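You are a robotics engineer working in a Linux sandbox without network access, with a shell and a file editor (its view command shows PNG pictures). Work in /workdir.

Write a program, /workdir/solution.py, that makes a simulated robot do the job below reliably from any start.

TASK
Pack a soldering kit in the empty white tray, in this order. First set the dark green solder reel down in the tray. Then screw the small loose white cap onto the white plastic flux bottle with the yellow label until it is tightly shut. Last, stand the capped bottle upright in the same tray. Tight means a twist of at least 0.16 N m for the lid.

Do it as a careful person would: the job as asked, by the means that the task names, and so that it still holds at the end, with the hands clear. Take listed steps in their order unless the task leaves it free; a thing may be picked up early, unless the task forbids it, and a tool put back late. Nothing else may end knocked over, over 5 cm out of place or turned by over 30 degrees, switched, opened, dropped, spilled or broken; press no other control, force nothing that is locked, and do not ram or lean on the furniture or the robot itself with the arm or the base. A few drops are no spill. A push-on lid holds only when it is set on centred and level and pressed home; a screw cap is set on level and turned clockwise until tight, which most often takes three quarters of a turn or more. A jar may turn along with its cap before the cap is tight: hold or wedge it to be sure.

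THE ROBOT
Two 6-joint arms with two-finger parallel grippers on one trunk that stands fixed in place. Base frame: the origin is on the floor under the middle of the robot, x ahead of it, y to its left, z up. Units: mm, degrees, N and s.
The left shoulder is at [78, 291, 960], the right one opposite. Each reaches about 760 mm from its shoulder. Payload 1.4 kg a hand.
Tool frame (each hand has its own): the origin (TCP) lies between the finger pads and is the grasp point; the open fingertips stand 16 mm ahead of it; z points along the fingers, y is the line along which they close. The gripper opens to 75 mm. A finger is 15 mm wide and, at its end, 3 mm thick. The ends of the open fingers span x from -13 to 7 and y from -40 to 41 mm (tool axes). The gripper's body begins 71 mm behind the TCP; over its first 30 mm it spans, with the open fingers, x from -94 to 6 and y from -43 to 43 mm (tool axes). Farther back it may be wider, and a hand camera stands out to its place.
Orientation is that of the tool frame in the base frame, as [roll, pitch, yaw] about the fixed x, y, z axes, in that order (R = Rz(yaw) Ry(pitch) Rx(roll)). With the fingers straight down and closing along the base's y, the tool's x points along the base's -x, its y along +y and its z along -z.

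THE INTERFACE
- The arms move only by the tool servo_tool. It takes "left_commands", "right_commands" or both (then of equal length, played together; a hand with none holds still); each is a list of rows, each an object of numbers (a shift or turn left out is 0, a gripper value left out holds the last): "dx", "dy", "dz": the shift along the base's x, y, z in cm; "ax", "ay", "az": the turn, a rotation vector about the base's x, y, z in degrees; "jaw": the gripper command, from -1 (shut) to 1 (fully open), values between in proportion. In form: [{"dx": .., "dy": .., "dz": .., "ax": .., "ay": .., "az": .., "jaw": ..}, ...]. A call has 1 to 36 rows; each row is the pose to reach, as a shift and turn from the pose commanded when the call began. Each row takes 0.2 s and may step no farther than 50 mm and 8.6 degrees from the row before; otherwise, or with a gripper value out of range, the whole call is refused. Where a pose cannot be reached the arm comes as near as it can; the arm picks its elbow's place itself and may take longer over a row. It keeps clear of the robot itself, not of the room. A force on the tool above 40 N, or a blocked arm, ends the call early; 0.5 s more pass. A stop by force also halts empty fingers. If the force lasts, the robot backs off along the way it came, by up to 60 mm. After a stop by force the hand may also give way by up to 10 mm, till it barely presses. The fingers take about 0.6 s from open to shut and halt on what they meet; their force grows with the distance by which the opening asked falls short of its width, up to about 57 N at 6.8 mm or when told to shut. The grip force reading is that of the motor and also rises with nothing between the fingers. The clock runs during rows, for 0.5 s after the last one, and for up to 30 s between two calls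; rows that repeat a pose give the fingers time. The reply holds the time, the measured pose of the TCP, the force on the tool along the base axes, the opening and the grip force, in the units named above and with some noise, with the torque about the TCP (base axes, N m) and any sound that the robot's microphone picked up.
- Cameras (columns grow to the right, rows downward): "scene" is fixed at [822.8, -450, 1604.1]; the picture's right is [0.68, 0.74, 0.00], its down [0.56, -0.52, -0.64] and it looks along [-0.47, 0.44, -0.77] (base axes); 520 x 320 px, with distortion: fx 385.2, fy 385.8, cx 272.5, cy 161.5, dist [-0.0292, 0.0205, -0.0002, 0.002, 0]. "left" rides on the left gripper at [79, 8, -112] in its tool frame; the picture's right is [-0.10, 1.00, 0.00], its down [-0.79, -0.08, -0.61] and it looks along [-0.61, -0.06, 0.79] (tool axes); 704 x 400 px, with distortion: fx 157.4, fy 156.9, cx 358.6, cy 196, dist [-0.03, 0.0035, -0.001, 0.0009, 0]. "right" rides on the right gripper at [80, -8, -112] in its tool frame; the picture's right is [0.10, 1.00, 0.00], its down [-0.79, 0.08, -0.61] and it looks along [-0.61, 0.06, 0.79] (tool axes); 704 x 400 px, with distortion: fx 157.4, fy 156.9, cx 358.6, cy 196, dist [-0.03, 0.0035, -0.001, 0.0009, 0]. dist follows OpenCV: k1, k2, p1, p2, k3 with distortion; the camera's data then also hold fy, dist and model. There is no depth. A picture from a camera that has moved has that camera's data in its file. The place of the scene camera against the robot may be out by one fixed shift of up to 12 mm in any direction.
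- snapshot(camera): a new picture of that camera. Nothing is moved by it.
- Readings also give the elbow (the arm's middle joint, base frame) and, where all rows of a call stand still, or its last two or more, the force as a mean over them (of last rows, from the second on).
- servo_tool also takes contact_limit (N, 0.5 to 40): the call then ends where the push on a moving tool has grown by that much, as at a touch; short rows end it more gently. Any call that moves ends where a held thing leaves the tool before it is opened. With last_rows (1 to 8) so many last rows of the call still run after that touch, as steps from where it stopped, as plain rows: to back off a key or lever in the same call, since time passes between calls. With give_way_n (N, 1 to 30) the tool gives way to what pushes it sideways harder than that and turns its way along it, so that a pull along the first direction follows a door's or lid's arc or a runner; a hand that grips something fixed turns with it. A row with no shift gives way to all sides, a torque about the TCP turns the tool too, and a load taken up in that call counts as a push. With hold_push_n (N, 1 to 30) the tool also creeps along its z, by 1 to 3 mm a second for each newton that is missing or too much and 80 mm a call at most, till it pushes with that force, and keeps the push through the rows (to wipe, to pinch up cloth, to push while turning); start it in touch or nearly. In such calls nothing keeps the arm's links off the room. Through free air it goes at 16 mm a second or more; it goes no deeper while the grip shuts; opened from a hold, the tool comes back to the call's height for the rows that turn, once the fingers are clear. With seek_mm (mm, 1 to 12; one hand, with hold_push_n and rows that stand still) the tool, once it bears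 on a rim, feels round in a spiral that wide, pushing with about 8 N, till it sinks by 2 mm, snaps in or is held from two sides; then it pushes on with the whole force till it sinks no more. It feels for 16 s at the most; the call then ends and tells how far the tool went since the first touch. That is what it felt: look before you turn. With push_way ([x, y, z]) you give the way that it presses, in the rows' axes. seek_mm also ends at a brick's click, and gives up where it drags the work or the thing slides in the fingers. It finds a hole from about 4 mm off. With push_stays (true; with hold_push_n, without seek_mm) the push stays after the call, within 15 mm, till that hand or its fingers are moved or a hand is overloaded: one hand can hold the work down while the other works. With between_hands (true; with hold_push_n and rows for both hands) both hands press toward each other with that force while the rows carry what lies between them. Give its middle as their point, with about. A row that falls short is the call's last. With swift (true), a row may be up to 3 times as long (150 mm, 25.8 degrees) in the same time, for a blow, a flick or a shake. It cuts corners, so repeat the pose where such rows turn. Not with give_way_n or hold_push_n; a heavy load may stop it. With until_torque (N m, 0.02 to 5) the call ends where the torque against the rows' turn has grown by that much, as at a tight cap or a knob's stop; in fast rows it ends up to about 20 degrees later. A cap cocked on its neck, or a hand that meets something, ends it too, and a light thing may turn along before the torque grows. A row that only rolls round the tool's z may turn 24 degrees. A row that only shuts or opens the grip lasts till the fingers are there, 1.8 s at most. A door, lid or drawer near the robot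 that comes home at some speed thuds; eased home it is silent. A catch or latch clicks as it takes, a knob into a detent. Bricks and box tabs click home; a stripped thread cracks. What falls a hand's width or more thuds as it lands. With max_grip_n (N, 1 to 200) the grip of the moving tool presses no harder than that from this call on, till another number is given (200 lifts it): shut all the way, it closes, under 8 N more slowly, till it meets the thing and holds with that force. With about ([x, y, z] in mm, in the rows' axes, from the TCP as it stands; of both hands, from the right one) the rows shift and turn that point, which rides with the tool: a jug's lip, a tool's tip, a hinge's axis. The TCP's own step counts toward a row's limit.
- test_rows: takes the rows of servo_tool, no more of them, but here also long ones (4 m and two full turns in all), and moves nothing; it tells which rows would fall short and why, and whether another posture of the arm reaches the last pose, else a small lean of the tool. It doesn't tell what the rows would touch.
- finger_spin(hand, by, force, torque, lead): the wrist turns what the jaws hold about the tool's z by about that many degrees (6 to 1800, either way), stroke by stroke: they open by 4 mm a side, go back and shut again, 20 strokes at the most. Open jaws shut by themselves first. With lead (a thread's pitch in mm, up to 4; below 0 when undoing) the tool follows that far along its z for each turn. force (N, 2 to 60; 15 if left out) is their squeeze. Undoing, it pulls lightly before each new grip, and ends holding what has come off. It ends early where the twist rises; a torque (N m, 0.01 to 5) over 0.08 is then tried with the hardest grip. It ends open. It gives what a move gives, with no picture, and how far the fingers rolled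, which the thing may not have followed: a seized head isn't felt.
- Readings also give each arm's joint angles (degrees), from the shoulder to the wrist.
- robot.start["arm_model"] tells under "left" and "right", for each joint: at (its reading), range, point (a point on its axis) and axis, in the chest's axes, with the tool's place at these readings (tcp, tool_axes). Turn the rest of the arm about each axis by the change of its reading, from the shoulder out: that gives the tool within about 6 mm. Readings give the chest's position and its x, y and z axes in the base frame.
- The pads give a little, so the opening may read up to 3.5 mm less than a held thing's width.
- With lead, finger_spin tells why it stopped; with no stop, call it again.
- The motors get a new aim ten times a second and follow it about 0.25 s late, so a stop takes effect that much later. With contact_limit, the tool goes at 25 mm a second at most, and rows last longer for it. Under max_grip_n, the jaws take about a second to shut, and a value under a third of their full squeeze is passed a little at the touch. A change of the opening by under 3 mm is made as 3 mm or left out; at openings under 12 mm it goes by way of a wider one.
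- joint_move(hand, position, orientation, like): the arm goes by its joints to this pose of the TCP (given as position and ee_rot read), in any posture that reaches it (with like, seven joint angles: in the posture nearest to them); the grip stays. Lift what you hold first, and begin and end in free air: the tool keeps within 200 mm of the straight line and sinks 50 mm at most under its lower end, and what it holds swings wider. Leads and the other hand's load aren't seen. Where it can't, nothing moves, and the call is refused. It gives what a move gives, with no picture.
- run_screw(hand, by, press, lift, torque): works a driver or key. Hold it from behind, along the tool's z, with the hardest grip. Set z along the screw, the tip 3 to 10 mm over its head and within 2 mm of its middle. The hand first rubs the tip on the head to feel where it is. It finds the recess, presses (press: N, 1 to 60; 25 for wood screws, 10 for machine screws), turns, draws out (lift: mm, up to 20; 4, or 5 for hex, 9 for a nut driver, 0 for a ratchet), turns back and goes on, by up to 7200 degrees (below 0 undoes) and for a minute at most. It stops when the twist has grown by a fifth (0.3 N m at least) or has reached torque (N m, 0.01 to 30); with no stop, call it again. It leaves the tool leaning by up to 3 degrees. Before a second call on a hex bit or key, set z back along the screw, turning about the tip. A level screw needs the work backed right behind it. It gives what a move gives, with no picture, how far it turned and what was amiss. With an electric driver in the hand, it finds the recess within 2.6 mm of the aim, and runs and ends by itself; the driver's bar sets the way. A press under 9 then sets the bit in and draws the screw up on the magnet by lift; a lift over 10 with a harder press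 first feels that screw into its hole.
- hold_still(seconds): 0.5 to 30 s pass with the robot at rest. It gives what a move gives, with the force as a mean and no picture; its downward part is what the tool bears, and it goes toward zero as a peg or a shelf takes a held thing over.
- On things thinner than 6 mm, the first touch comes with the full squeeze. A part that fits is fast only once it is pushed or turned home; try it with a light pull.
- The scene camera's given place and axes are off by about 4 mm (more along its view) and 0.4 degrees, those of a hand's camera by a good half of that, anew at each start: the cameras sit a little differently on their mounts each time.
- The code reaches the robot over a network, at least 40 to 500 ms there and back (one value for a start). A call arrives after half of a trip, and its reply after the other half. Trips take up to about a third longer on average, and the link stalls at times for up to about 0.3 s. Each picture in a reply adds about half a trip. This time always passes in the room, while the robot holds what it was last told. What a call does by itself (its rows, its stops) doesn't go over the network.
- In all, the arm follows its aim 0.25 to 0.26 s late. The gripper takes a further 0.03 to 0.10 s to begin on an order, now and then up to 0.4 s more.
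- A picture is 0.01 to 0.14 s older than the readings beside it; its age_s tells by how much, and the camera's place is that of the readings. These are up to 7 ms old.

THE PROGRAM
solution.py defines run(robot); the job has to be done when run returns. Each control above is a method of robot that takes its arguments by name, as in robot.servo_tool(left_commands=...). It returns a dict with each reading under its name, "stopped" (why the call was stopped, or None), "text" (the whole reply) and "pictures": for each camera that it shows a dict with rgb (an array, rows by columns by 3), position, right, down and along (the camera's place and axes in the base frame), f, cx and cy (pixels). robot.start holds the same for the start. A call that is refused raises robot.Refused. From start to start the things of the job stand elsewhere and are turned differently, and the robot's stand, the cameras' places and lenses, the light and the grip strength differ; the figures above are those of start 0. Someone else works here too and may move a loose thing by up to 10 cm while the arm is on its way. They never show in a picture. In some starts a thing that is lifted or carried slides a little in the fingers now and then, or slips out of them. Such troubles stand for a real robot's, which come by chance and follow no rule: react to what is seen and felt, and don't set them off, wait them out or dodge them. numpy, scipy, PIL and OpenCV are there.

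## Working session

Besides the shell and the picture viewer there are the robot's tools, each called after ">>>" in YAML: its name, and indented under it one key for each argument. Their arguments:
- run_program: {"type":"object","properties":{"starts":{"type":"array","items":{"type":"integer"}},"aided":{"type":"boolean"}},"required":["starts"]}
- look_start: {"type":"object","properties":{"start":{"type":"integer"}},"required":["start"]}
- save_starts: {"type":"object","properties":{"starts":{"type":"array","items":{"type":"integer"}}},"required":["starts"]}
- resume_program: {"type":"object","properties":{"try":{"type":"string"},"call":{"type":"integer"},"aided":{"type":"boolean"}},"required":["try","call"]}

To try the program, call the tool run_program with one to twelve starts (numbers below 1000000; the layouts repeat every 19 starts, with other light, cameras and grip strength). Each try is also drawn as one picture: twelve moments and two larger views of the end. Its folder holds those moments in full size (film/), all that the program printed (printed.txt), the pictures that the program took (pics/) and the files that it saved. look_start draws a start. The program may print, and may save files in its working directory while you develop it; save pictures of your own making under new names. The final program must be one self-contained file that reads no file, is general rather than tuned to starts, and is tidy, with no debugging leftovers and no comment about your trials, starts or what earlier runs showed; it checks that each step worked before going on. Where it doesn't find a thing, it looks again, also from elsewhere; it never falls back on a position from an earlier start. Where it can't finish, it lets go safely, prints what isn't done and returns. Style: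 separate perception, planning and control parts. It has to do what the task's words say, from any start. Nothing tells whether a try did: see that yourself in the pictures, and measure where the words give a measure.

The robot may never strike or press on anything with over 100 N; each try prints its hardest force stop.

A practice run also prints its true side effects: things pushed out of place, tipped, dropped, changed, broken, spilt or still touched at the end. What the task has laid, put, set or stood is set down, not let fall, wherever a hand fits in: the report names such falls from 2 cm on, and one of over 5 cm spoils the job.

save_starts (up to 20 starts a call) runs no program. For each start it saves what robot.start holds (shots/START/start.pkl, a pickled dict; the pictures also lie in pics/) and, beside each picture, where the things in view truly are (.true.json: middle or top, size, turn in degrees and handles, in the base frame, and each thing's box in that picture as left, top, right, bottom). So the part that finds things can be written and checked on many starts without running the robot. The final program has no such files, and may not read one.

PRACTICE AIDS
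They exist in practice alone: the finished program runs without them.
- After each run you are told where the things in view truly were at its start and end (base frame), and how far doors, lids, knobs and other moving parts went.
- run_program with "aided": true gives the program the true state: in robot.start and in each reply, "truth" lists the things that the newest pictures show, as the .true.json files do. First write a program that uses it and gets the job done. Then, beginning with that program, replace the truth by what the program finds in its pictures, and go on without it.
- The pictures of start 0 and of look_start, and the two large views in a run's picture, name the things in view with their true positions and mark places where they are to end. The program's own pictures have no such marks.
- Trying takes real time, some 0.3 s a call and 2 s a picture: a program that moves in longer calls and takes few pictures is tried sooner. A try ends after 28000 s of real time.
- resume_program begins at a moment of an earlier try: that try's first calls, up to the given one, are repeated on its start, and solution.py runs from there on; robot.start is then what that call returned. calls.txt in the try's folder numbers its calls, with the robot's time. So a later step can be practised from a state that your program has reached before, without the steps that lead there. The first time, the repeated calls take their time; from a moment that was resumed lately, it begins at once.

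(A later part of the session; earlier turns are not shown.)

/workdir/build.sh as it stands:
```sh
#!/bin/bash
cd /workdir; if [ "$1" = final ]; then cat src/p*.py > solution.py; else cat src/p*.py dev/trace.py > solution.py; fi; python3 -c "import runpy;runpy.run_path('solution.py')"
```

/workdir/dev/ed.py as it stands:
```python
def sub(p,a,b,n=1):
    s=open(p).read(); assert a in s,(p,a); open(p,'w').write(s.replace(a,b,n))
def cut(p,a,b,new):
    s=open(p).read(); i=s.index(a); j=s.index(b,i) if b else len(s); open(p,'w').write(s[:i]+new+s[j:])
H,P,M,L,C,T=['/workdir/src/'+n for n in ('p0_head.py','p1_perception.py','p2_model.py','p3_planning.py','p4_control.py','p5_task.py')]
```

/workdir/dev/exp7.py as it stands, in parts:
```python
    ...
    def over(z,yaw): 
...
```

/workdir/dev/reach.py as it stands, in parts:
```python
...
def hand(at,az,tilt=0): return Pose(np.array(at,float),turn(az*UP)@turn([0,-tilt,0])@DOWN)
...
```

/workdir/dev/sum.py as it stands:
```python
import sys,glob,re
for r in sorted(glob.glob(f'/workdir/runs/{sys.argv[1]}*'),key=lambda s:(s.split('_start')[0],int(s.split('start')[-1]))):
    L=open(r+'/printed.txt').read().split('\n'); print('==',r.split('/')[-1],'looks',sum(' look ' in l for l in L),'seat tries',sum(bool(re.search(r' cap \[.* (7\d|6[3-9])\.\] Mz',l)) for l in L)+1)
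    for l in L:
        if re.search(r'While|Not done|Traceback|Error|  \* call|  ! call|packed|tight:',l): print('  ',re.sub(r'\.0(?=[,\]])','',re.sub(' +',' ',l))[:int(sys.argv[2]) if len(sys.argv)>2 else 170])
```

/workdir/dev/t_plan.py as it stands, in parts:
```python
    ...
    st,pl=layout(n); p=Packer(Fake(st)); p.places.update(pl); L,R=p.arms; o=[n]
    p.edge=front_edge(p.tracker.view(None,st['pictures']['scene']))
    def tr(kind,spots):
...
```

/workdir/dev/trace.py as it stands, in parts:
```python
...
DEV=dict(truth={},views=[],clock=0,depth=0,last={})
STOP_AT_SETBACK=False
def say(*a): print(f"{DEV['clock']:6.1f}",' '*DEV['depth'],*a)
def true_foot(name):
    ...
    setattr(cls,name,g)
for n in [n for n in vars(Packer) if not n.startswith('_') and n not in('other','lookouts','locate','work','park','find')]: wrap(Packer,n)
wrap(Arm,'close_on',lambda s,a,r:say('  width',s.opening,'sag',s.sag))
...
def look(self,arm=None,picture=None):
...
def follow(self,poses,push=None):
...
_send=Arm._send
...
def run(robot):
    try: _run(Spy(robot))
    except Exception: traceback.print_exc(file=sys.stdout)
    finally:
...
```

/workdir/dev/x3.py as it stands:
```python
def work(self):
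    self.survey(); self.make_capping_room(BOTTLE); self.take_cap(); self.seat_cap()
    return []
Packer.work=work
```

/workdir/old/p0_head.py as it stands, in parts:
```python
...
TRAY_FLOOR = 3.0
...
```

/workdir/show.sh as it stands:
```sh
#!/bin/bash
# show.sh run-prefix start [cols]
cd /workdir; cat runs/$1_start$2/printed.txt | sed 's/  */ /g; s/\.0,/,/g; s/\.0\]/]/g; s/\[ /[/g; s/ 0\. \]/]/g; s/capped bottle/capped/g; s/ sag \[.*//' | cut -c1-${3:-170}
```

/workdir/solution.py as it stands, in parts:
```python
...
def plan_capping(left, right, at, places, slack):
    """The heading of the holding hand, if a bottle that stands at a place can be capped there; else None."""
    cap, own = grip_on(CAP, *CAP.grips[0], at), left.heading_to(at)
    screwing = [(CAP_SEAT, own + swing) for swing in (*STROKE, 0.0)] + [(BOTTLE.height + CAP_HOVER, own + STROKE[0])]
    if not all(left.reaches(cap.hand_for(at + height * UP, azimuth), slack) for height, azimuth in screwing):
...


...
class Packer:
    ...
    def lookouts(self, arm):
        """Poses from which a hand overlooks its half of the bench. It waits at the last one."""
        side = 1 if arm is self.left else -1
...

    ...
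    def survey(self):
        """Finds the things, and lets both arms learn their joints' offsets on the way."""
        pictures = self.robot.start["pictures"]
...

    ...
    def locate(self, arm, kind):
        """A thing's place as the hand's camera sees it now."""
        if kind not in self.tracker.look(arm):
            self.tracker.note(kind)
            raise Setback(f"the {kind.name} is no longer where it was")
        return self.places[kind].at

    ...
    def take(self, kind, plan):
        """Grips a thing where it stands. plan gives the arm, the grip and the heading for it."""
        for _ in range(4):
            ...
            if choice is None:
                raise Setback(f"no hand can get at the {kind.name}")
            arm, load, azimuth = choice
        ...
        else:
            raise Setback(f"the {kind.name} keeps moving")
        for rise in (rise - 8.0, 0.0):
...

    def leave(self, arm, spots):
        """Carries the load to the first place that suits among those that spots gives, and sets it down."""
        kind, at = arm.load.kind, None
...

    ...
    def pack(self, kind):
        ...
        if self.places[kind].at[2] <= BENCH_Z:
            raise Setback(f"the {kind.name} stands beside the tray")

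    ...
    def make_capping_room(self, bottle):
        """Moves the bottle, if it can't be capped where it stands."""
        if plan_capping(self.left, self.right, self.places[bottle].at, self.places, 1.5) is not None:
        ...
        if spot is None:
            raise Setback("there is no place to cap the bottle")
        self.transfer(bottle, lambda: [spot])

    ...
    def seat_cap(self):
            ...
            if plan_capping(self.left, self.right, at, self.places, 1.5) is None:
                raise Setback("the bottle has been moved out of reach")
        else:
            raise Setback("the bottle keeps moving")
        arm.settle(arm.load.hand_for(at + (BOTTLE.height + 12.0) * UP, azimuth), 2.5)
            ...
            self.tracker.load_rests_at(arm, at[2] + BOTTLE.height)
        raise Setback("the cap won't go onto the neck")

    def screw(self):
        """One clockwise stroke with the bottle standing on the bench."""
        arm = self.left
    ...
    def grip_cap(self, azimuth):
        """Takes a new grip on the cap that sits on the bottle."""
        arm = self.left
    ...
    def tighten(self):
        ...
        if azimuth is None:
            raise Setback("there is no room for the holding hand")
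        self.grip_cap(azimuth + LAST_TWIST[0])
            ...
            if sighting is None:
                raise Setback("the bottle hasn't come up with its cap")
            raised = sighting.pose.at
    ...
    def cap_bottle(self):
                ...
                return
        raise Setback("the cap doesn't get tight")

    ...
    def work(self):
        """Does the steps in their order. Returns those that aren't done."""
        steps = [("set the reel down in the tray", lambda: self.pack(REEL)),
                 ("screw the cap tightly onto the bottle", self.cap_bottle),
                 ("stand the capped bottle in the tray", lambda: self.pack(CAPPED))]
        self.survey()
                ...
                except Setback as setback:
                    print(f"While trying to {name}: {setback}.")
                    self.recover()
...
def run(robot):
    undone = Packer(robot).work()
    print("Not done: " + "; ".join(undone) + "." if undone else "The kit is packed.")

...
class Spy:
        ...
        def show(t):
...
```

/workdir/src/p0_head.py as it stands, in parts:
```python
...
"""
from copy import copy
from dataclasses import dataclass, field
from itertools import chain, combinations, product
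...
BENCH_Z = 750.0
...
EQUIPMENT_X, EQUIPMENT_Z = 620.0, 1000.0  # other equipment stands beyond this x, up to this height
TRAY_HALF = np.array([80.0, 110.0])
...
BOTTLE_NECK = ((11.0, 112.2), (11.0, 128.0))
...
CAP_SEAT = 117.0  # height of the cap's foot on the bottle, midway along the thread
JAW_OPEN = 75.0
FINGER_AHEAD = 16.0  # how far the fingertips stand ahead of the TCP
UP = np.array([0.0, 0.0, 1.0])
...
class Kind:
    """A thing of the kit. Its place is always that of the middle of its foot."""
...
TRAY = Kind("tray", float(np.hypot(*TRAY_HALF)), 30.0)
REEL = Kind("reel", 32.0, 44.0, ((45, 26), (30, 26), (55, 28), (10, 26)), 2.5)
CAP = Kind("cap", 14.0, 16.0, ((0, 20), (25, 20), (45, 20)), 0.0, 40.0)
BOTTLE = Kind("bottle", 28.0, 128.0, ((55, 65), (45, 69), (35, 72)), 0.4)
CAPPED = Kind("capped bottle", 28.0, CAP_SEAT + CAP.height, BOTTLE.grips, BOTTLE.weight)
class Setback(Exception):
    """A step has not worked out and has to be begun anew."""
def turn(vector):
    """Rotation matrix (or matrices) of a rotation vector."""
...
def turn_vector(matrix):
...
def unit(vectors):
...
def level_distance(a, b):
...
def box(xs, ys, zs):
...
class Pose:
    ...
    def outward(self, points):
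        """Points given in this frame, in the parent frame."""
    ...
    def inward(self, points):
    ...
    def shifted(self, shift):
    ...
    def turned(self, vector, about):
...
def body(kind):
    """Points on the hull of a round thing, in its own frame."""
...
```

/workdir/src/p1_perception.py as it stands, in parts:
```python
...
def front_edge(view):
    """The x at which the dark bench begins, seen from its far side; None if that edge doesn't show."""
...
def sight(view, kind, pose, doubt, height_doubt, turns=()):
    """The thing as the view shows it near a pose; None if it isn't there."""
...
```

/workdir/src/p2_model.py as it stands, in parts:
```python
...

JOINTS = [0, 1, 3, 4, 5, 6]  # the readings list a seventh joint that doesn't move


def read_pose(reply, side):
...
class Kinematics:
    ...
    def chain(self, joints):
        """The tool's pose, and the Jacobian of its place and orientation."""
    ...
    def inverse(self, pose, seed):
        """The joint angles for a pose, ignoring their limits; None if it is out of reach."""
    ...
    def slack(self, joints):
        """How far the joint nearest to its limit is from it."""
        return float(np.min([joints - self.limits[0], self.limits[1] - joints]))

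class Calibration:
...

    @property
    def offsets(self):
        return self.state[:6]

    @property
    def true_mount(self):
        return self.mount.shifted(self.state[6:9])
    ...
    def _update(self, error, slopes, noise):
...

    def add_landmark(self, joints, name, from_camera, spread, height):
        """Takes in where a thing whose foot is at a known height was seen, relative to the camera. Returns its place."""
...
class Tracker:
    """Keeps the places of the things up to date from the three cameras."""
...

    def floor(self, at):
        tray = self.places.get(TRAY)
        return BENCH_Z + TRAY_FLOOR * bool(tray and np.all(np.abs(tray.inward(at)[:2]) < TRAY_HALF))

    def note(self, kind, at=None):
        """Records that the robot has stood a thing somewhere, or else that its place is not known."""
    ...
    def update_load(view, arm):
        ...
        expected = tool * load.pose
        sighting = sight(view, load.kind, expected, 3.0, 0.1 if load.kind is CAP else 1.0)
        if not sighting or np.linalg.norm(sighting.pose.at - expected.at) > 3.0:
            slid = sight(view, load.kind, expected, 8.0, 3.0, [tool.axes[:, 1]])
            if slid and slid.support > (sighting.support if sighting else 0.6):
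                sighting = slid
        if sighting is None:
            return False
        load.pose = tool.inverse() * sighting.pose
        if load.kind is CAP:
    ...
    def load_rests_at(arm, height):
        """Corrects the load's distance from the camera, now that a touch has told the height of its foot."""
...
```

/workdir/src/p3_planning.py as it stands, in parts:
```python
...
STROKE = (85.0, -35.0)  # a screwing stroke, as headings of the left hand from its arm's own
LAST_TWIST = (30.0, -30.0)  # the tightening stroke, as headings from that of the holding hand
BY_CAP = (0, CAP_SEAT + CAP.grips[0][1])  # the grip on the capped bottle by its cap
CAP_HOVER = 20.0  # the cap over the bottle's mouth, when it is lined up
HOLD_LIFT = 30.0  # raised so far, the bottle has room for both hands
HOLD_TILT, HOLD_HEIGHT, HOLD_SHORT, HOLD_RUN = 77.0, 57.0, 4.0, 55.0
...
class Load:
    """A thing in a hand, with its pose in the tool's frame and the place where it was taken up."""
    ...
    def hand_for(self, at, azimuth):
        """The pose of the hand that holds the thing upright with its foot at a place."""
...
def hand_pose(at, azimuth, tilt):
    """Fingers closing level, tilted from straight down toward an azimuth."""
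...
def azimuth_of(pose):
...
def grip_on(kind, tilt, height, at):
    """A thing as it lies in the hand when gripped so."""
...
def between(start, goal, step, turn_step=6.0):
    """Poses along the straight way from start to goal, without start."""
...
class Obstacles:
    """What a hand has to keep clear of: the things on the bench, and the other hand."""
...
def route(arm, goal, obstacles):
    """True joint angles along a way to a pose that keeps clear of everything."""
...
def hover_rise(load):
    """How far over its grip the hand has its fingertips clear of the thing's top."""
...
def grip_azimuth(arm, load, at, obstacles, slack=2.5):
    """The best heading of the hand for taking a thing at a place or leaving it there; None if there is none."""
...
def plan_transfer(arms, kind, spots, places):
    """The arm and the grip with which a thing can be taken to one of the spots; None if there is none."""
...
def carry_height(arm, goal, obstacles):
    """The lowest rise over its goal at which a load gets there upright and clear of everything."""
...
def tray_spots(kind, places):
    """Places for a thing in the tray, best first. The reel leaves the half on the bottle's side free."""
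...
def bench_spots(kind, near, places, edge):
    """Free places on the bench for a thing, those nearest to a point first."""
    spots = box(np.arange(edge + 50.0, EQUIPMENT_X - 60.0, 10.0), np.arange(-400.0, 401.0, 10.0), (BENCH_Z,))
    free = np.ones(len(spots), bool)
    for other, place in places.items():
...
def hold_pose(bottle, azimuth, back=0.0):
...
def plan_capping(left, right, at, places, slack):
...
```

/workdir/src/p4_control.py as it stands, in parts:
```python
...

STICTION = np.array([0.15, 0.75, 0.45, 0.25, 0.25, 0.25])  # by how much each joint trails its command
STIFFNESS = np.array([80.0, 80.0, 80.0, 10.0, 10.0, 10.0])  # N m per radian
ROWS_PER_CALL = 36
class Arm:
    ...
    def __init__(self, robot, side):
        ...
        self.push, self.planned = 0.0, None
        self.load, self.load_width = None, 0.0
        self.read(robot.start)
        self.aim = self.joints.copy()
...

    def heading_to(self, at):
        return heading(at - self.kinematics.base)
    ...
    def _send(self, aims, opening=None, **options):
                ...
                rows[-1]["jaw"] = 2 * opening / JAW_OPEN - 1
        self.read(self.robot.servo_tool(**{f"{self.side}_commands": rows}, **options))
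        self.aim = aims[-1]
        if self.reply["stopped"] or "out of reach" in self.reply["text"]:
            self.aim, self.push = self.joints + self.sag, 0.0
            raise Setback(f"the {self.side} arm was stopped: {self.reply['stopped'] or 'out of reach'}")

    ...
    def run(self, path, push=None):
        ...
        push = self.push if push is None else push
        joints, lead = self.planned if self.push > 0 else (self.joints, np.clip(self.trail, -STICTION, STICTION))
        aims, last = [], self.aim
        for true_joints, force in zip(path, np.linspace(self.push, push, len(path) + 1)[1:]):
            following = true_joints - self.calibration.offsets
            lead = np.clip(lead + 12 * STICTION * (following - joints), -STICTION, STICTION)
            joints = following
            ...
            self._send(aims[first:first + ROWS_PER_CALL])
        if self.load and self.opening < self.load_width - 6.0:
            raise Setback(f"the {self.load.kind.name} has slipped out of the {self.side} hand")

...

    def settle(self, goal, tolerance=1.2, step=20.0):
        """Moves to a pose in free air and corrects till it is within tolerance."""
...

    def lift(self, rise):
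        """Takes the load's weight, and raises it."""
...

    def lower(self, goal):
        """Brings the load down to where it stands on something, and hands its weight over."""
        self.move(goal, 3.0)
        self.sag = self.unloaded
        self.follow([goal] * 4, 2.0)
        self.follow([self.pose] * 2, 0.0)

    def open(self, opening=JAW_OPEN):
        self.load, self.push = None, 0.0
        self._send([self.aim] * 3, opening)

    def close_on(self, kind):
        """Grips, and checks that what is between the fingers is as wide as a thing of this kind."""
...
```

```bash
cd /workdir; cp -r src old/src_$(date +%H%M); python3 - <<'E'
exec(open('/workdir/dev/ed.py').read())
sub(H,'from copy import copy\n','from contextlib import suppress\nfrom copy import copy\n')
# ---- model
sub(M,'JOINTS = [0, 1, 3, 4, 5, 6]  # the readings list a seventh joint that doesn\'t move\n',
'JOINTS = [0, 1, 3, 4, 5, 6]  # the readings list a seventh joint that doesn\'t move\nLEAST_BEND = 38.0  # of the elbow; a straighter arm is unsteady\n')
sub(M,"return float(np.min([joints - self.limits[0], self.limits[1] - joints]))","return float(min(np.min([joints - self.limits[0], self.limits[1] - joints]), joints[2] - LEAST_BEND))")
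sub(M,'''    def add_landmark(''','''    def add_touch(self, joints, height):
        """Takes in that the fingertips, pointing down, rest on something of a known height."""
        tool, jacobian = self.kinematics.chain(joints + self.offsets)
        slopes = np.pad(jacobian[2:3], ((0, 0), (0, len(self.state) - 6)))
        self._update(np.array([height + FINGER_AHEAD - tool.at[2]]), slopes, np.array([[1.0]]))

    def add_landmark(''')
sub(M,'''    def floor(self, at):
        tray = self.places.get(TRAY)
        return BENCH_Z + TRAY_FLOOR * bool(tray and np.all(np.abs(tray.inward(at)[:2]) < TRAY_HALF))
''','''    def in_tray(self, at):
        return TRAY in self.places and bool(np.all(np.abs(self.places[TRAY].inward(at)[:2]) < TRAY_HALF))

    def floor(self, at):
        return BENCH_Z + TRAY_FLOOR * self.in_tray(at)

    def exchange(self, old, new):
        """For a thing that has changed its looks, as the bottle does with its cap."""
        self.kinds = [new if kind is old else kind for kind in self.kinds]
        place = self.places.get(old)
        self.note(old)
        self.note(new, place and place.at)
''')
cut(M,'''        sighting = sight(view, load.kind, expected, 3.0, 0.1''','''        if sighting is None:
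            return False
        load.pose''','''        sighting = sight(view, load.kind, expected, 3.0, 0.1 if load.kind is CAP else 1.0)
        if not sighting or np.linalg.norm(sighting.pose.at - expected.at) > 3.0:
            slid = [sight(view, load.kind, expected.shifted(-drop * UP), 4.0, 3.0, [tool.axes[:, 1]])
                    for drop in np.arange(0.0, min(load.kind.height, 45.0), 8.0)]
            slid = max(filter(None, slid), key=lambda each: each.support, default=None)
            if slid and slid.support > (sighting.support + 0.1 if sighting else 0.6):
                sighting = slid
''')
# ---- control
cut(C,'STICTION =','STIFFNESS','STICTION = np.array([0.17, 0.7, 0.4, 0.25, 0.25, 0.3])  # by how much each joint trails its command, give or take a third\n')
sub(C,"        self.load, self.load_width = None, 0.0\n","        self.load, self.load_width, self.gape = None, 0.0, JAW_OPEN\n")
sub(C,'''        self.read(self.robot.servo_tool(**{f"{self.side}_commands": rows}, **options))
''','''        try:
            self.read(self.robot.servo_tool(**{f"{self.side}_commands": rows}, **options))
        except self.robot.Refused as refusal:
            raise Setback(f"the {self.side} arm has refused to move: {refusal}") from refusal
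''')
sub(C,'''        joints, lead = self.planned if self.push > 0 else (self.joints, np.clip(self.trail, -STICTION, STICTION))
''','''        band = STICTION if self.push > 0 else np.clip(np.abs(self.trail), STICTION, 1.3 * STICTION)
        joints, lead = self.planned if self.push > 0 else (self.joints, np.clip(self.trail, -band, band))
''')
sub(C,"lead = np.clip(lead + 12 * STICTION * (following - joints), -STICTION, STICTION)","lead = np.clip(lead + 12 * STICTION * (following - joints), -band, band)")
sub(C,"        if self.load and self.opening < self.load_width - 6.0:\n","        if self.load and not self.holds:\n")
sub(C,'''    def heading_to(''','''    @property
    def holds(self):
        """Whether the load is still between the fingers."""
        return self.load is not None and self.opening > self.load_width - 6.0

    def heading_to(''')
cut(C,'    def settle(','    def lift(','''    def settle(self, goal, tolerance=2.0, step=20.0):
        """Moves to a pose in free air and corrects till it is within tolerance."""
        for _ in range(4):
            miss = max(np.linalg.norm(goal.at - self.pose.at), 2 * np.linalg.norm(turn_vector(goal.axes @ self.pose.axes.T)))
            if miss < tolerance:
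                return
            self.move(goal, min(step, miss / 2.9))
            self.sag = self.sag + 0.5 * (self.trail - np.clip(self.trail, -1.3 * STICTION, 1.3 * STICTION))
        if np.linalg.norm(goal.at - self.pose.at) > 5.0 + tolerance:
            raise Setback(f"something is in the way of the {self.side} hand")

    def touch_down(self, goal):
        """Comes down to a pose in which the hand or its load rests on something, and presses lightly."""
        self.move(goal, 2.5)
        self.sag = self.unloaded if self.load else self.sag
        self.follow([goal] * 4, 2.5)

''')
cut(C,'    def lower(','    def close_on(','''    def lower(self, goal):
        """Brings the load down to where it stands on something, and hands its weight over."""
        self.touch_down(goal)
        self.follow([self.pose] * 2, 0.0)

    def open(self, gape=None):
        """Opens the fingers so wide, or else as wide as they were before the last grip."""
        self.load, self.push, self.gape = None, 0.0, gape or self.gape
        self._send([self.aim] * 3, self.gape)

''')
E
cat > src/p5_task.py <<'E'
# ======================================================================================
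# The task
# ======================================================================================

ATTEMPTS = 5
CAP_OPENING = 44.0  # the fingers around the cap
SCREW_PUSH = 10.0  # presses the cap into the thread and keeps the bottle from turning along
TIGHT = 0.3  # N m that both hands have to feel; well over the 0.16 asked for, as the readings are rough


class Packer:
    def __init__(self, robot):
        self.robot = robot
        self.arms = self.left, self.right = Arm(robot, "left"), Arm(robot, "right")
        self.tracker = Tracker(robot, self.arms)
        self.places = self.tracker.places
        self.edge = None

    # ---- Getting about and looking ---------------------------------------------------

    def obstacles(self, arm):
        return Obstacles(self.places, other_arm=self.other(arm))

    def other(self, arm):
        return self.right if arm is self.left else self.left

    def travel(self, arm, goal):
        arm.run(route(arm, goal, self.obstacles(arm)))

    def lookouts(self, arm):
        """Poses from which a hand overlooks its half of the bench. It waits at the last one."""
        side = 1 if arm is self.left else -1
        return [hand_pose([x, side * y, z], side * azimuth, tilt)
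                for x, y, z, azimuth, tilt in ((400, 200, 970, -5, 35), (350, 350, 960, -40, 10), (270, 380, 1000, 0, 0))]

    def park(self, arm):
        if np.linalg.norm(arm.pose.at - self.lookouts(arm)[-1].at) > 30.0:
            self.travel(arm, self.lookouts(arm)[-1])

    def glance(self):
        """Takes in what the three cameras show at the start."""
        pictures = self.robot.start["pictures"]
        self.edge = front_edge(self.tracker.view(None, pictures["scene"]))
        self.tracker.look(None, pictures["scene"])
        for arm in self.arms:
            self.tracker.look(arm, pictures[arm.side])

    def survey(self):
        """Finds the things, and lets both arms learn their joints' offsets on the way."""
        for arm in self.arms:
            for pose in self.lookouts(arm):
                self.travel(arm, pose)
                self.tracker.look(arm)

    def find(self, *kinds, anew=False):
        """Looks from more and more places till the places of these things are known, or till they are seen anew."""
        missing = {kind for kind in kinds if anew or kind not in self.places}
        for arm, pose in [(None, None)] + [(arm, pose) for arm in self.arms for pose in self.lookouts(arm)]:
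            if missing:
                if arm:
                    self.park(self.other(arm))
                    self.travel(arm, pose)
                missing -= set(self.tracker.look(arm))
        for kind in missing:
            self.tracker.note(kind)
        if missing:
            raise Setback(f"the {missing.pop().name} is nowhere to be seen")

    def locate(self, arm, kind):
        """A thing's place as the hand's camera sees it now."""
        if kind not in self.tracker.look(arm):
            self.tracker.note(kind)
            raise Setback(f"the {kind.name} is no longer where it was")
        return self.places[kind].at

    def free_spots(self, kind, near):
        return bench_spots(kind, near, self.places, self.edge)

    # ---- Taking and leaving things ---------------------------------------------------

    def take(self, kind, plan):
        """Grips a thing where it stands. plan gives the arm, the grip and the heading for it."""
        for _ in range(4):
            choice = plan()
            if choice is None:
                raise Setback(f"no hand can get at the {kind.name}")
            arm, load, azimuth = choice
            self.park(self.other(arm))
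            arm.open(CAP_OPENING if kind is CAP else JAW_OPEN)
            self.travel(arm, load.hand_for(load.origin + hover_rise(load) * UP, azimuth))
            at = self.locate(arm, kind)
            if level_distance(at, load.origin) < 15.0:
                break
        else:
            raise Setback(f"the {kind.name} keeps moving")
        for rise in (hover_rise(load) - 8.0, 8.0):
            arm.settle(load.hand_for(at + rise * UP, azimuth), step=12.0)
            aimed, at = at, self.locate(arm, kind)
            if level_distance(at, aimed) > 6.0:
                raise Setback(f"the {kind.name} is no longer where it was")
        if kind is CAP and abs(load.tilt) < 1.0:
            arm.touch_down(load.hand_for(at - 2.0 * UP, azimuth))
            arm.calibration.add_touch(arm.joints, at[2])
            in_hand = Pose(np.append(arm.pose.inward(at)[:2], FINGER_AHEAD), arm.pose.axes.T)
        else:
            arm.settle(load.hand_for(at, azimuth), 3.0, 3.0)
            in_hand = None
        self.grip(arm, kind, at, kind, in_hand)
        return arm

    def grip(self, arm, kind, at, by, in_hand=None):
        """Closes the fingers on that part of a thing which by names."""
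        arm.close_on(by)
        arm.load = Load(kind, in_hand or arm.pose.inverse() * Pose(at), at)
        arm.load.pose.at[1] = 0.0
        self.tracker.note(kind)

    def choose(self, arm, spots, last=None):
        """The first of the spots where the load can be left, with the heading for it. Sticks to the last choice."""
        obstacles = self.obstacles(arm)
        for spot in sorted(spots, key=lambda each: last is None or level_distance(each, last) > 8.0):
            azimuth = grip_azimuth(arm, arm.load, spot, obstacles)
            if azimuth is not None:
                return spot, azimuth
        raise Setback(f"there is no place for the {arm.load.kind.name}")

    def watch_load(self, arm, gripped):
        """Takes a look, and checks that the load still lies in the hand much as it was gripped."""
        self.tracker.look(arm)
        slide = (arm.pose * gripped).inverse() * arm.pose * arm.load.pose
        if np.linalg.norm(slide.outward(arm.load.kind.height / 2 * UP) - arm.load.kind.height / 2 * UP) > 12.0 or slide.axes[2, 2] < 0.97:
            raise Setback(f"the {arm.load.kind.name} has slid in the fingers")

    def leave(self, arm, spots):
        """Carries the load to the first place that suits among those that spots gives, and sets it down."""
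        gripped, at = arm.load.pose, None
        arm.lift(15.0)
        for _ in range(8):
            self.watch_load(arm, gripped)
            at, azimuth = self.choose(arm, spots(), at)
            goal = arm.load.hand_for(at, azimuth)
            if level_distance(arm.pose.at, goal.at) < 12.0:
                break
            end = goal.shifted(carry_height(arm, goal, self.obstacles(arm)) * UP)
            rise = end.at[2] - arm.pose.at[2]
            if rise > 8.0:
                arm.settle(arm.pose.shifted(rise * UP), 4.0, 12.0)
            else:
                arm.move(end, 15.0)
        else:
            raise Setback(f"the place for the {arm.load.kind.name} keeps moving")
        arm.settle(arm.load.hand_for(at + 12.0 * UP, azimuth), 3.0, 10.0)
        self.tracker.look(arm)
        self.set_down(arm, at, azimuth)

    def set_down(self, arm, at, azimuth):
        """Stands the load on a place, lets go and rises clear of it."""
        load = arm.load
        arm.lower(load.hand_for(at, azimuth))
        self.tracker.note(load.kind, arm.pose.outward(load.pose.at))
        arm.open()
        arm.move(arm.pose.shifted(hover_rise(load) * UP), 12.0)

    def transfer(self, kind, spots):
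        arm = self.take(kind, lambda: plan_transfer(self.arms, kind, spots(), self.places))
        self.leave(arm, spots)
        if kind not in self.tracker.look(arm):
            self.find(kind, anew=True)

    def pack(self, kind):
        """Stands a thing in the tray. One that has dropped into it is set down anew, if a hand can get at it."""
        self.find(kind, TRAY)

        def spots():
            return tray_spots(kind, self.places)

        if not self.tracker.in_tray(self.places[kind].at) or plan_transfer(self.arms, kind, spots(), self.places):
            self.transfer(kind, spots)
        if not self.tracker.in_tray(self.places[kind].at):
            raise Setback(f"the {kind.name} stands beside the tray")

    # ---- Capping the bottle ----------------------------------------------------------

    def make_capping_room(self, bottle):
        """Moves the bottle, if it can't be capped where it stands."""
        if plan_capping(self.left, self.right, self.places[bottle].at, self.places, 1.5) is not None:
            return
        spots = (spot for spot in self.free_spots(bottle, self.places[bottle].at)
                 if level_distance(spot, self.left.kinematics.base) < 450.0)
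        spot = next((spot for spot in spots if plan_capping(self.left, self.right, spot, self.places, 4.5) is not None), None)
        if spot is None:
            raise Setback("there is no place to cap the bottle")
        self.transfer(bottle, lambda: [spot])

    def take_cap(self):
        """Takes the cap from above with the left hand; if it lies out of reach for that, fetches it nearer first."""
        def plan():
            load = grip_on(CAP, *CAP.grips[0], self.places[CAP].at)
            azimuth = grip_azimuth(self.left, load, load.origin, Obstacles(self.places, [CAP]))
            return None if azimuth is None else (self.left, load, azimuth)

        if plan() is None:
            spots = self.free_spots(CAP, self.left.kinematics.base + [380.0, -50.0, 0.0])[:5]
            self.transfer(CAP, lambda: spots)
        self.take(CAP, plan)

    def bring_cap(self):
        """Carries the cap over the bottle. Returns the heading of the hand."""
        arm = self.left
        self.tracker.look(arm)
        gripped = arm.load.pose
        arm.lift(20.0)
        for _ in range(4):
            self.watch_load(arm, gripped)
            aimed = self.places[BOTTLE].at
            if plan_capping(self.left, self.right, aimed, self.places, 0.0) is None:
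                raise Setback("the bottle has been moved out of reach")
            azimuth = arm.heading_to(aimed) + STROKE[0]
            self.travel(arm, arm.load.hand_for(aimed + (BOTTLE.height + CAP_HOVER) * UP, azimuth))
            at = self.locate(arm, BOTTLE)
            if level_distance(at, aimed) < 12.0:
                arm.settle(arm.load.hand_for(at + (BOTTLE.height + 12.0) * UP, azimuth), 3.0)
                return azimuth
        raise Setback("the bottle keeps moving")

    def seat_cap(self, azimuth):
        """Dabs the cap down on the neck, lining it up anew by what each touch shows, till it sinks on."""
        arm = self.left
        at, lag = self.locate(arm, BOTTLE), np.zeros(3)
        aside = np.cross(UP, turn(arm.heading_to(at) * UP)[:, 0])
        for _ in range(10):
            rim = arm.load.hand_for(at + lag + BOTTLE.height * UP, azimuth)
            corners = [arm.pose, arm.pose.shifted((rim.at[2] + 10.0 - arm.pose.at[2]) * UP),
                       rim.shifted(16.0 * UP + 5.0 * aside), rim.shifted(9.0 * UP), rim.shifted(-4.0 * UP)]
            arm.follow([pose for a, b, step in zip(corners, corners[1:], (4, 3, 2, 1.2)) for pose in between(a, b, step)])
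            lag = (rim.at - arm.pose.at) * [1, 1, 0]
            at = self.locate(arm, BOTTLE)
            if level_distance(at, arm.pose.outward(arm.load.pose.at)) > 8.0:
                continue
            arm.follow(between(arm.pose, arm.pose.shifted(-8.0 * UP), 1.5))
            if arm.pose.outward(arm.load.pose.at)[2] < at[2] + CAP_SEAT + 5.0:
                arm.load = Load(CAPPED, arm.load.pose * Pose(-CAP_SEAT * UP), at)
                self.tracker.exchange(BOTTLE, CAPPED)
                self.tracker.note(CAPPED)
                return
            self.tracker.load_rests_at(arm, at[2] + BOTTLE.height)
        raise Setback("the cap won't go onto the neck")

    def screw(self):
        """One clockwise stroke with the bottle standing on the bench."""
        arm = self.left
        at = arm.load.origin
        poses = [arm.load.hand_for(at, arm.heading_to(at) + swing) for swing in np.linspace(*STROKE, 25)]
        arm.follow([poses[0]] * 3, SCREW_PUSH)
        arm.follow(poses)
        arm.follow([poses[-1]] * 4, 0.0)
        self.release_cap()

    def grip_cap(self, azimuth):
        """Takes a new grip on the cap that sits on the bottle."""
        arm = self.left
        at = self.places[CAPPED].at
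        load = grip_on(CAPPED, *BY_CAP, at)
        if np.linalg.norm(arm.pose.at - load.hand_for(at, azimuth).at) > 10.0:
            arm.open(CAP_OPENING)
            self.travel(arm, load.hand_for(at + hover_rise(load) * UP, azimuth))
            at = self.locate(arm, CAPPED)
        arm.settle(load.hand_for(at + 5.0 * UP, azimuth), 3.0, 12.0)
        at = self.locate(arm, CAPPED)
        arm.settle(load.hand_for(at, azimuth))
        try:
            self.grip(arm, CAPPED, at, CAP)
        except Setback:
            if abs(arm.opening - 2 * BOTTLE_NECK[0][0]) < 4.0:
                self.tracker.exchange(CAPPED, BOTTLE)
            raise

    def release_cap(self):
        arm = self.left
        self.tracker.note(CAPPED, arm.pose.outward(arm.load.pose.outward(CAP_SEAT * UP)))
        arm.open()

    def raise_by_cap(self, azimuth):
        """Lifts the bottle, and brings the other hand up to its body. Returns where the bottle's foot is."""
        left, right = self.arms
        at = left.load.origin
        raised = at + HOLD_LIFT * UP
        right.open(JAW_OPEN)
        self.travel(right, hold_pose(raised, azimuth, HOLD_RUN))
        left.lift(HOLD_LIFT)
        for back in (HOLD_RUN / 2, 0.0):
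            view = self.tracker.view(right)
            sighting = sight(view, CAPPED, Pose(raised), 15.0, 4.0)
            if sighting is None:
                if sight(view, BOTTLE, Pose(at), 15.0, 4.0):
                    self.tracker.exchange(CAPPED, BOTTLE)
                    self.tracker.note(BOTTLE, at)
                    left.load = Load(CAP, left.load.pose * Pose(CAP_SEAT * UP), self.free_spots(CAP, at)[0])
                raise Setback("the bottle hasn't come up with its cap")
            raised = sighting.pose.at
            right.settle(hold_pose(raised, azimuth, back), 2.0, 10.0)
        return raised

    def twist(self):
        """Turns the cap on against the holding hand. Returns the torque that both hands feel at the end."""
        left, right = self.arms
        left.read(right.reply)
        start, right_rest, left_rest = left.pose, right.twist, left.twist
        centre = start.outward(left.load.pose.outward(CAP_SEAT * UP))
        for done in np.arange(0.0, LAST_TWIST[0] - LAST_TWIST[1], 6.0):
            left.follow([start.turned(-(done + step) * UP, centre) for step in (2.0, 4.0, 6.0, 6.0)])
            right.read(left.reply)
            torque = min(left.twist - left_rest - 0.1, right_rest - right.twist)
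            if torque > TIGHT:
                break
        left.move(left.pose)
        return torque

    def tighten(self):
        """Twists the cap while the other hand holds the bottle. Returns the torque reached."""
        left, right = self.arms
        azimuth = plan_capping(left, right, self.places[CAPPED].at, self.places, -1.0)
        if azimuth is None:
            raise Setback("there is no room for the holding hand")
        self.grip_cap(azimuth + LAST_TWIST[0])
        try:
            self.raise_by_cap(azimuth)
            right.close_on(CAPPED)
            torque = self.twist()
        finally:
            self.withdraw_holding_hand()
        left.lower(left.load.hand_for(left.load.origin, azimuth_of(left.pose)))
        self.release_cap()
        return torque

    def withdraw_holding_hand(self):
        left, right = self.arms
        if level_distance(right.pose.at, left.pose.at) < HOLD_RUN:
            right.open()
            right.move(right.pose.shifted(-HOLD_RUN * unit(right.pose.axes[:, 2] * [1, 1, 0])))

    def cap_bottle(self):
        if BOTTLE in self.tracker.kinds:
            self.find(BOTTLE, CAP, TRAY)
            self.make_capping_room(BOTTLE)
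            self.take_cap()
            self.seat_cap(self.bring_cap())
            self.screw()
        else:
            self.find(CAPPED, TRAY)
            self.make_capping_room(CAPPED)
        for _ in range(3):
            self.grip_cap(self.left.heading_to(self.places[CAPPED].at) + STROKE[0])
            self.screw()
            torque = self.tighten()
            if torque > TIGHT:
                print(f"The cap is tight: both hands felt at least {torque:.2f} N m.")
                self.left.move(self.left.pose.shifted(28.0 * UP), 10.0)
                return
        raise Setback("the cap doesn't get tight")

    # ---- Getting out of trouble ------------------------------------------------------

    def put_back(self, arm):
        """Sets the load down where it was taken up, or else near there."""
        load = arm.load
        at = np.append(arm.pose.outward(load.pose.at)[:2], load.origin[2])
        azimuth = azimuth_of(arm.pose)
        if level_distance(at, load.origin) > 15.0:
            arm.move(arm.pose.shifted(15.0 * UP), 5.0)
            at, azimuth = self.choose(arm, self.free_spots(load.kind, load.origin)[:60])
            self.travel(arm, load.hand_for(at + 20.0 * UP, azimuth))
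            self.tracker.look(arm)
        self.set_down(arm, at, azimuth)

    def recover(self):
        """Empties the hands safely, takes them out of the way and looks at how things stand."""
        for arm in self.arms:
            for _ in range(3):
                if arm.holds:
                    with suppress(Setback):
                        self.put_back(arm)
            with suppress(Setback):
                if arm.holds:
                    foot = arm.pose.outward(arm.load.pose.at)
                    self.set_down(arm, np.append(foot[:2], self.tracker.floor(foot)), azimuth_of(arm.pose))
            with suppress(Setback):
                arm.open()
                arm.move(arm.pose.shifted(np.clip(BENCH_Z + CAPPED.height + 35.0 - arm.pose.at[2], 0.0, 100.0) * UP))
        self.tracker.look()
        for arm in self.arms:
            with suppress(Setback):
                self.park(arm)
        self.tracker.look()

    # ---- The whole job ---------------------------------------------------------------

    def finish(self):
        """Takes the hands clear, and checks that the kit is in the tray."""
        for arm in self.arms:
            self.park(arm)
        for kind in (REEL, CAPPED):
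            self.find(kind, TRAY, anew=True)
            if not self.tracker.in_tray(self.places[kind].at):
                self.pack(kind)
        for arm in self.arms:
            self.park(arm)

    def work(self):
        """Does the steps in their order. Returns those that aren't done."""
        steps = [("look over the bench", self.survey),
                 ("set the reel down in the tray", lambda: self.pack(REEL)),
                 ("screw the cap tightly onto the bottle", self.cap_bottle),
                 ("stand the capped bottle in the tray", lambda: self.pack(CAPPED)),
                 ("check the packed kit", self.finish)]
        self.glance()
        for number, (name, step) in enumerate(steps):
            for _ in range(ATTEMPTS):
                try:
                    step()
                    break
                except Setback as setback:
                    print(f"While trying to {name}: {setback}.")
                    self.recover()
            else:
                return [name for name, _ in steps[number:]]
        return []


def run(robot):
    undone = Packer(robot).work()
    print("Not done: " + "; ".join(undone) + "." if undone else "The kit is packed.")
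E
python3 - <<'E'
exec(open('/workdir/dev/ed.py').read())
sub(H,'CAP = Kind("cap", 14.0, 16.0, ((0, 20), (25, 20), (45, 20)), 0.0, 40.0)','CAP = Kind("cap", 14.0, 16.0, ((0, FINGER_AHEAD), (25, 20), (45, 20)), 0.0, 40.0)')
sub(L,'BY_CAP = (0, CAP_SEAT + CAP.grips[0][1])','BY_CAP = (0, CAP_SEAT + 20.0)')
sub(L,'''    """Free places on the bench for a thing, those nearest to a point first."""
    spots = box(np.arange(edge + 50.0, EQUIPMENT_X - 60.0, 10.0)''','''    """Free places on the bench for a thing, those nearest to a point first."""
    front = min(place.at[0] for place in places.values()) if edge is None else edge + 50.0
    spots = box(np.arange(front, EQUIPMENT_X - 60.0, 10.0)''')
sub(M,'''        self.kinds = [new if kind is old else kind for kind in self.kinds]
        place = self.places.get(old)
        self.note(old)
        self.note(new, place and place.at)
''','''        self.kinds = [TRAY, new, REEL] + [CAP] * (new is BOTTLE)
        place = self.places.get(old)
        self.note(old)
        self.note(new, place and place.at)
''')
sub('/workdir/dev/trace.py',"'other','lookouts','locate','work','park','find'","'other','lookouts','locate','work','park','find','obstacles','choose','free_spots','watch_load','grip'")
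sub('/workdir/dev/x3.py','self.survey()','self.glance(); self.survey()'); sub('/workdir/dev/x3.py','self.seat_cap()','self.seat_cap(self.bring_cap())')
E
python3 dev/t_plan.py; ./build.sh
```

```text
0 reel r t45 sw0/20 el130/94 | hold sw0 el120 screw el[84, 68, 72] | cap sw0 el92 | capp l t55 sw0/0 el145/107 |
1 reel r t45 sw0/0 el148/129 | hold sw0 el116 screw el[96, 83, 86] | cap sw-20 el61 | capp l t55 sw0/20 el153/73 |
2 reel r t45 sw0/0 el127/122 | hold sw0 el88 screw el[69, 47, 52] | cap sw60 el87 | capp l t55 sw0/0 el135/88 |
3 reel r t45 sw0/0 el125/111 | bott l t55 sw0/0 el130/134 | moved 18 | hold sw0 el102 screw el[66, 43, 49] | cap sw0 el92 | capp l t55 sw0/-20 el134/84 |
4 reel r t45 sw0/0 el116/103 | hold sw0 el104 screw el[70, 49, 54] | cap sw100 el68 | capp l t55 sw0/-20 el136/99 |
5 reel r t45 sw0/60 el115/112 | hold sw0 el130 screw el[75, 57, 61] | cap sw60 el97 | capp l t55 sw0/0 el139/99 |
6 reel r t45 sw0/-20 el102/113 | hold sw0 el92 screw el[69, 49, 54] | cap sw40 el68 | capp l t55 sw0/0 el136/93 |
7 reel r t45 sw0/40 el162/131 | bott l t55 sw0/0 el135/137 | moved 39 | hold sw-36 el92 screw el[72, 53, 57] | cap sw100 el111 | capp l t55 sw0/0 el137/134 |
8 reel r t45 sw0/60 el137/89 | hold sw0 el134 screw el[66, 42, 48] | cap sw0 el59 | capp l t55 sw0/0 el134/53 |
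9 reel r t45 sw20/0 el65/108 | bott l t55 sw0/0 el130/134 | moved 16 | hold sw0 el108 screw el[66, 43, 49] | cap sw100 el52 | capp l t55 sw0/0 el134/91 |
10 reel r t45 sw0/40 el118/105 | hold sw0 el120 screw el[94, 81, 84] | cap sw0 el65 | capp l t55 sw0/-40 el152/73 |
11 reel r t45 sw0/-20 el109/116 | bott l t55 sw0/0 el132/139 | moved 41 | hold sw-24 el101 screw el[75, 57, 61] | cap sw40 el72 | capp l t55 sw0/0 el139/105 |
12 reel r t45 sw0/40 el124/104 | bott l t55 sw0/0 el132/138 | moved 24 | hold sw-36 el75 screw el[74, 56, 60] | cap sw80 el107 | capp l t55 sw0/-20 el138/128 |
13 reel r t45 sw80/0 el119/149 | bott l t55 sw0/0 el133/135 | moved 40 | hold sw0 el119 screw el[69, 48, 53] | cap sw100 el112 | capp l t55 sw0/0 el135/107 |
14 reel r t45 sw0/0 el105/125 | hold sw0 el103 screw el[68, 47, 52] | cap sw20 el51 | capp l t55 sw0/0 el135/98 |
15 reel r t45 sw0/20 el153/111 | hold sw-24 el114 screw el[93, 80, 83] | cap sw0 el98 | capp l t55 sw0/0 el151/130 |
16 reel r t45 sw0/40 el151/107 | hold sw0 el130 screw el[79, 62, 66] | cap sw0 el81 | capp l t55 sw0/-40 el142/78 |
17 reel r t45 sw40/20 el100/98 | bott l t55 sw0/0 el120/139 | moved 132 | hold sw0 el45 screw el[75, 57, 61] | cap sw-40 el78 | capp l t55 sw0/0 el139/95 |
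18 reel r t45 sw60/-20 el88/120 | hold sw-12 el105 screw el[69, 48, 53] | cap sw0 el78 | capp l t55 sw0/0 el135/92 |
```

```bash
cd /workdir; python3 - <<'E'
exec(open('/workdir/dev/ed.py').read())
sub(L,"    cap, own = grip_on(CAP, *CAP.grips[0], at), left.heading_to(at)\n","    cap, own = grip_on(CAP, 0, BY_CAP[1] - CAP_SEAT, at), left.heading_to(at)\n")
t='/workdir/dev/trace.py'
sub(t,'''def say(*a): print(f"{DEV['clock']:6.1f}",' '*DEV['depth'],*a)''','''import builtins
LOG=[]
def say(*a): LOG.append(' '.join(map(str,(f"{DEV['clock']:6.1f}",' '*DEV['depth'],*a))))
def print(*a,**k):
    LOG.append(' '.join(map(str,a))); builtins.print(' '.join(map(str,a))[:160])''')
sub(t,"except Exception: traceback.print_exc(file=sys.stdout)","except Exception: LOG.append(traceback.format_exc()); builtins.print(LOG[-1][-500:])")
open(t,'a').write("\n        open('trace.txt','w').write('\\n'.join(LOG))\n")
sub('/workdir/show.sh','printed.txt','trace.txt'); sub('/workdir/dev/sum.py','printed.txt','trace.txt')
E
./build.sh; tail -5 solution.py
```

```text
    finally:
        pickle.dump(DEV['views'],open('views.pkl','wb')); pickle.dump(DEV.get('moves'),open('moves.pkl','wb'))
        say('edge',P.edge,'offsets',P.left.calibration.state[:9],P.right.calibration.state[:9],'cpu',round(time.process_time()))

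        open('trace.txt','w').write('\n'.join(LOG))
```

>>> run_program:
  starts: [1,2,3,4]
  aided: true

```text
start 1: the program ran to its end; ended at 272 s after 143 calls; force stops 0; side effects: none; picture: runs/024_start1/film.png
truly, at the start (base frame, mm): solder reel middle [414.0, -371.0, 772.0], turned -179.0 degrees; parts tray middle [503.0, -118.0, 765.0], turned 131.0 degrees; flux bottle middle [400.0, 160.0, 814.0], turned 100.0 degrees; lid middle [490.0, 172.0, 758.0], turned -90.0 degrees
truly, at the end (base frame, mm): solder reel middle [465.0, -149.0, 776.0], turned -148.0 degrees; parts tray middle [503.0, -118.0, 765.0], turned 131.0 degrees; flux bottle middle [544.0, -106.0, 818.0], turned 89.0 degrees; lid middle [544.0, -106.0, 877.0], turned 88.0 degrees
truly, parts that move: inspect button slides from 0 (shut) to 3 (open) mm: -0 at the start, -0 to -0 on the way, -0 at the end; read code button slides from 0 (shut) to 3 (open) mm: -0 at the start, -0 to -0 on the way, -0 at the end; tester hood turns from 0 (shut) to 92 (open) degrees: -0 at the start, -0 to -0 on the way, -0 at the end; test button slides from 0 (shut) to 3 (open) mm: -0 at the start, -0 to -0 on the way, -0 at the end; tool drawer slides from 0 (shut) to 380 (open) mm: 0 at the start, 0 to 0 on the way, 0 at the end; spares drawer slides from 0 (shut) to 380 (open) mm: 0 at the start, 0 to 0 on the way, 0 at the end
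The cap is tight: both hands felt at least 0.66 N m.
The kit is packed.

start 2: the program ran to its end; ended at 212 s after 107 calls; force stops 0; side effects: none; picture: runs/024_start2/film.png
truly, at the start (base frame, mm): solder reel middle [503.0, -334.0, 772.0], turned -52.0 degrees; parts tray middle [509.0, -69.0, 765.0], turned -87.0 degrees; flux bottle middle [491.0, 200.0, 814.0], turned 155.0 degrees; lid middle [468.0, 270.0, 758.0], turned -90.0 degrees
truly, at the end (base frame, mm): solder reel middle [462.0, -73.0, 776.0], turned -22.0 degrees; parts tray middle [509.0, -69.0, 765.0], turned -87.0 degrees; flux bottle middle [491.0, 200.0, 814.0], turned 155.0 degrees; lid middle [468.0, 270.0, 758.0], turned -90.0 degrees
truly, parts that move: tester hood turns from 0 (shut) to 92 (open) degrees: -0 at the start, -0 to -0 on the way, -0 at the end; test button slides from 0 (shut) to 3 (open) mm: -0 at the start, -0 to -0 on the way, -0 at the end; tool drawer slides from 0 (shut) to 380 (open) mm: 0 at the start, 0 to 0 on the way, 0 at the end; spares drawer slides from 0 (shut) to 380 (open) mm: 0 at the start, 0 to 0 on the way, 0 at the end; inspect button slides from 0 (shut) to 3 (open) mm: -0 at the start, -0 to -0 on the way, -0 at the end; read code button slides from 0 (shut) to 3 (open) mm: -0 at the start, -0 to -0 on the way, -0 at the end
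While trying to set the reel down in the tray: the right arm was stopped: stopped in row 4 (right hand): the held thing left the tool; the commanded pose is now
While trying to screw the cap tightly onto the bottle: the bottle is no longer where it was.
While trying to screw the cap tightly onto the bottle: the bottle is no longer where it was.
While trying to screw the cap tightly onto the bottle: the bottle is no longer where it was.
While trying to screw the cap tightly onto the bottle: the bottle is no longer where it was.
While trying to screw the cap tightly onto the bottle: there is no place to cap the bottle.
Not done: screw the cap tightly onto the bottle; stand the capped bottle in the tray; check the packed kit.

start 3: the program ran to its end; ended at 295 s after 164 calls; force stops 0; side effects: none; picture: runs/024_start3/film.png
truly, at the start (base frame, mm): solder reel middle [508.0, -288.0, 772.0], turned -156.0 degrees; parts tray middle [549.0, -96.0, 765.0], turned 161.0 degrees; flux bottle middle [500.0, 151.0, 814.0], turned -88.0 degrees; lid middle [432.0, 270.0, 758.0], turned -90.0 degrees; calibration plate middle [657.0, 95.0, 757.0], turned -86.0 degrees
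truly, at the end (base frame, mm): solder reel middle [531.0, -143.0, 776.0], turned -149.0 degrees; parts tray middle [549.0, -96.0, 765.0], turned 161.0 degrees; flux bottle middle [576.0, -64.0, 818.0], turned -108.0 degrees
truly, parts that move: inspect button slides from 0 (shut) to 3 (open) mm: -0 at the start, -0 to -0 on the way, -0 at the end; tester hood turns from 0 (shut) to 92 (open) degrees: -0 at the start, -0 to -0 on the way, -0 at the end; test button slides from 0 (shut) to 3 (open) mm: -0 at the start, -0 to -0 on the way, -0 at the end; tool drawer slides from 0 (shut) to 380 (open) mm: 0 at the start, 0 to 0 on the way, 0 at the end; spares drawer slides from 0 (shut) to 380 (open) mm: 0 at the start, 0 to 0 on the way, 0 at the end; read code button slides from 0 (shut) to 3 (open) mm: -0 at the start, -0 to -0 on the way, -0 at the end; stock cupboard door turns from 0 (shut) to 110 (open) degrees: 0 at the start, 0 to 0 on the way, 0 at the end
The cap is tight: both hands felt at least 0.35 N m.
The kit is packed.

start 4: the program ran to its end; ended at 269 s after 144 calls; force stops 0; side effects: none; picture: runs/024_start4/film.png
truly, at the start (base frame, mm): solder reel middle [535.0, -391.0, 772.0], turned 174.0 degrees; parts tray middle [546.0, -30.0, 765.0], turned -13.0 degrees; flux bottle middle [474.0, 150.0, 814.0], turned -133.0 degrees; lid middle [540.0, 239.0, 758.0], turned -90.0 degrees
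truly, at the end (base frame, mm): solder reel middle [528.0, -81.0, 776.0], turned -130.0 degrees; parts tray middle [546.0, -30.0, 765.0], turned -13.0 degrees; flux bottle middle [556.0, 8.0, 818.0], turned -152.0 degrees
truly, parts that move: tester hood turns from 0 (shut) to 92 (open) degrees: -0 at the start, -0 to -0 on the way, -0 at the end; test button slides from 0 (shut) to 3 (open) mm: -0 at the start, -0 to -0 on the way, -0 at the end; tool drawer slides from 0 (shut) to 380 (open) mm: 0 at the start, 0 to 0 on the way, 0 at the end; spares drawer slides from 0 (shut) to 380 (open) mm: 0 at the start, 0 to 0 on the way, 0 at the end
The cap is tight: both hands felt at least 0.51 N m.
The kit is packed.
```

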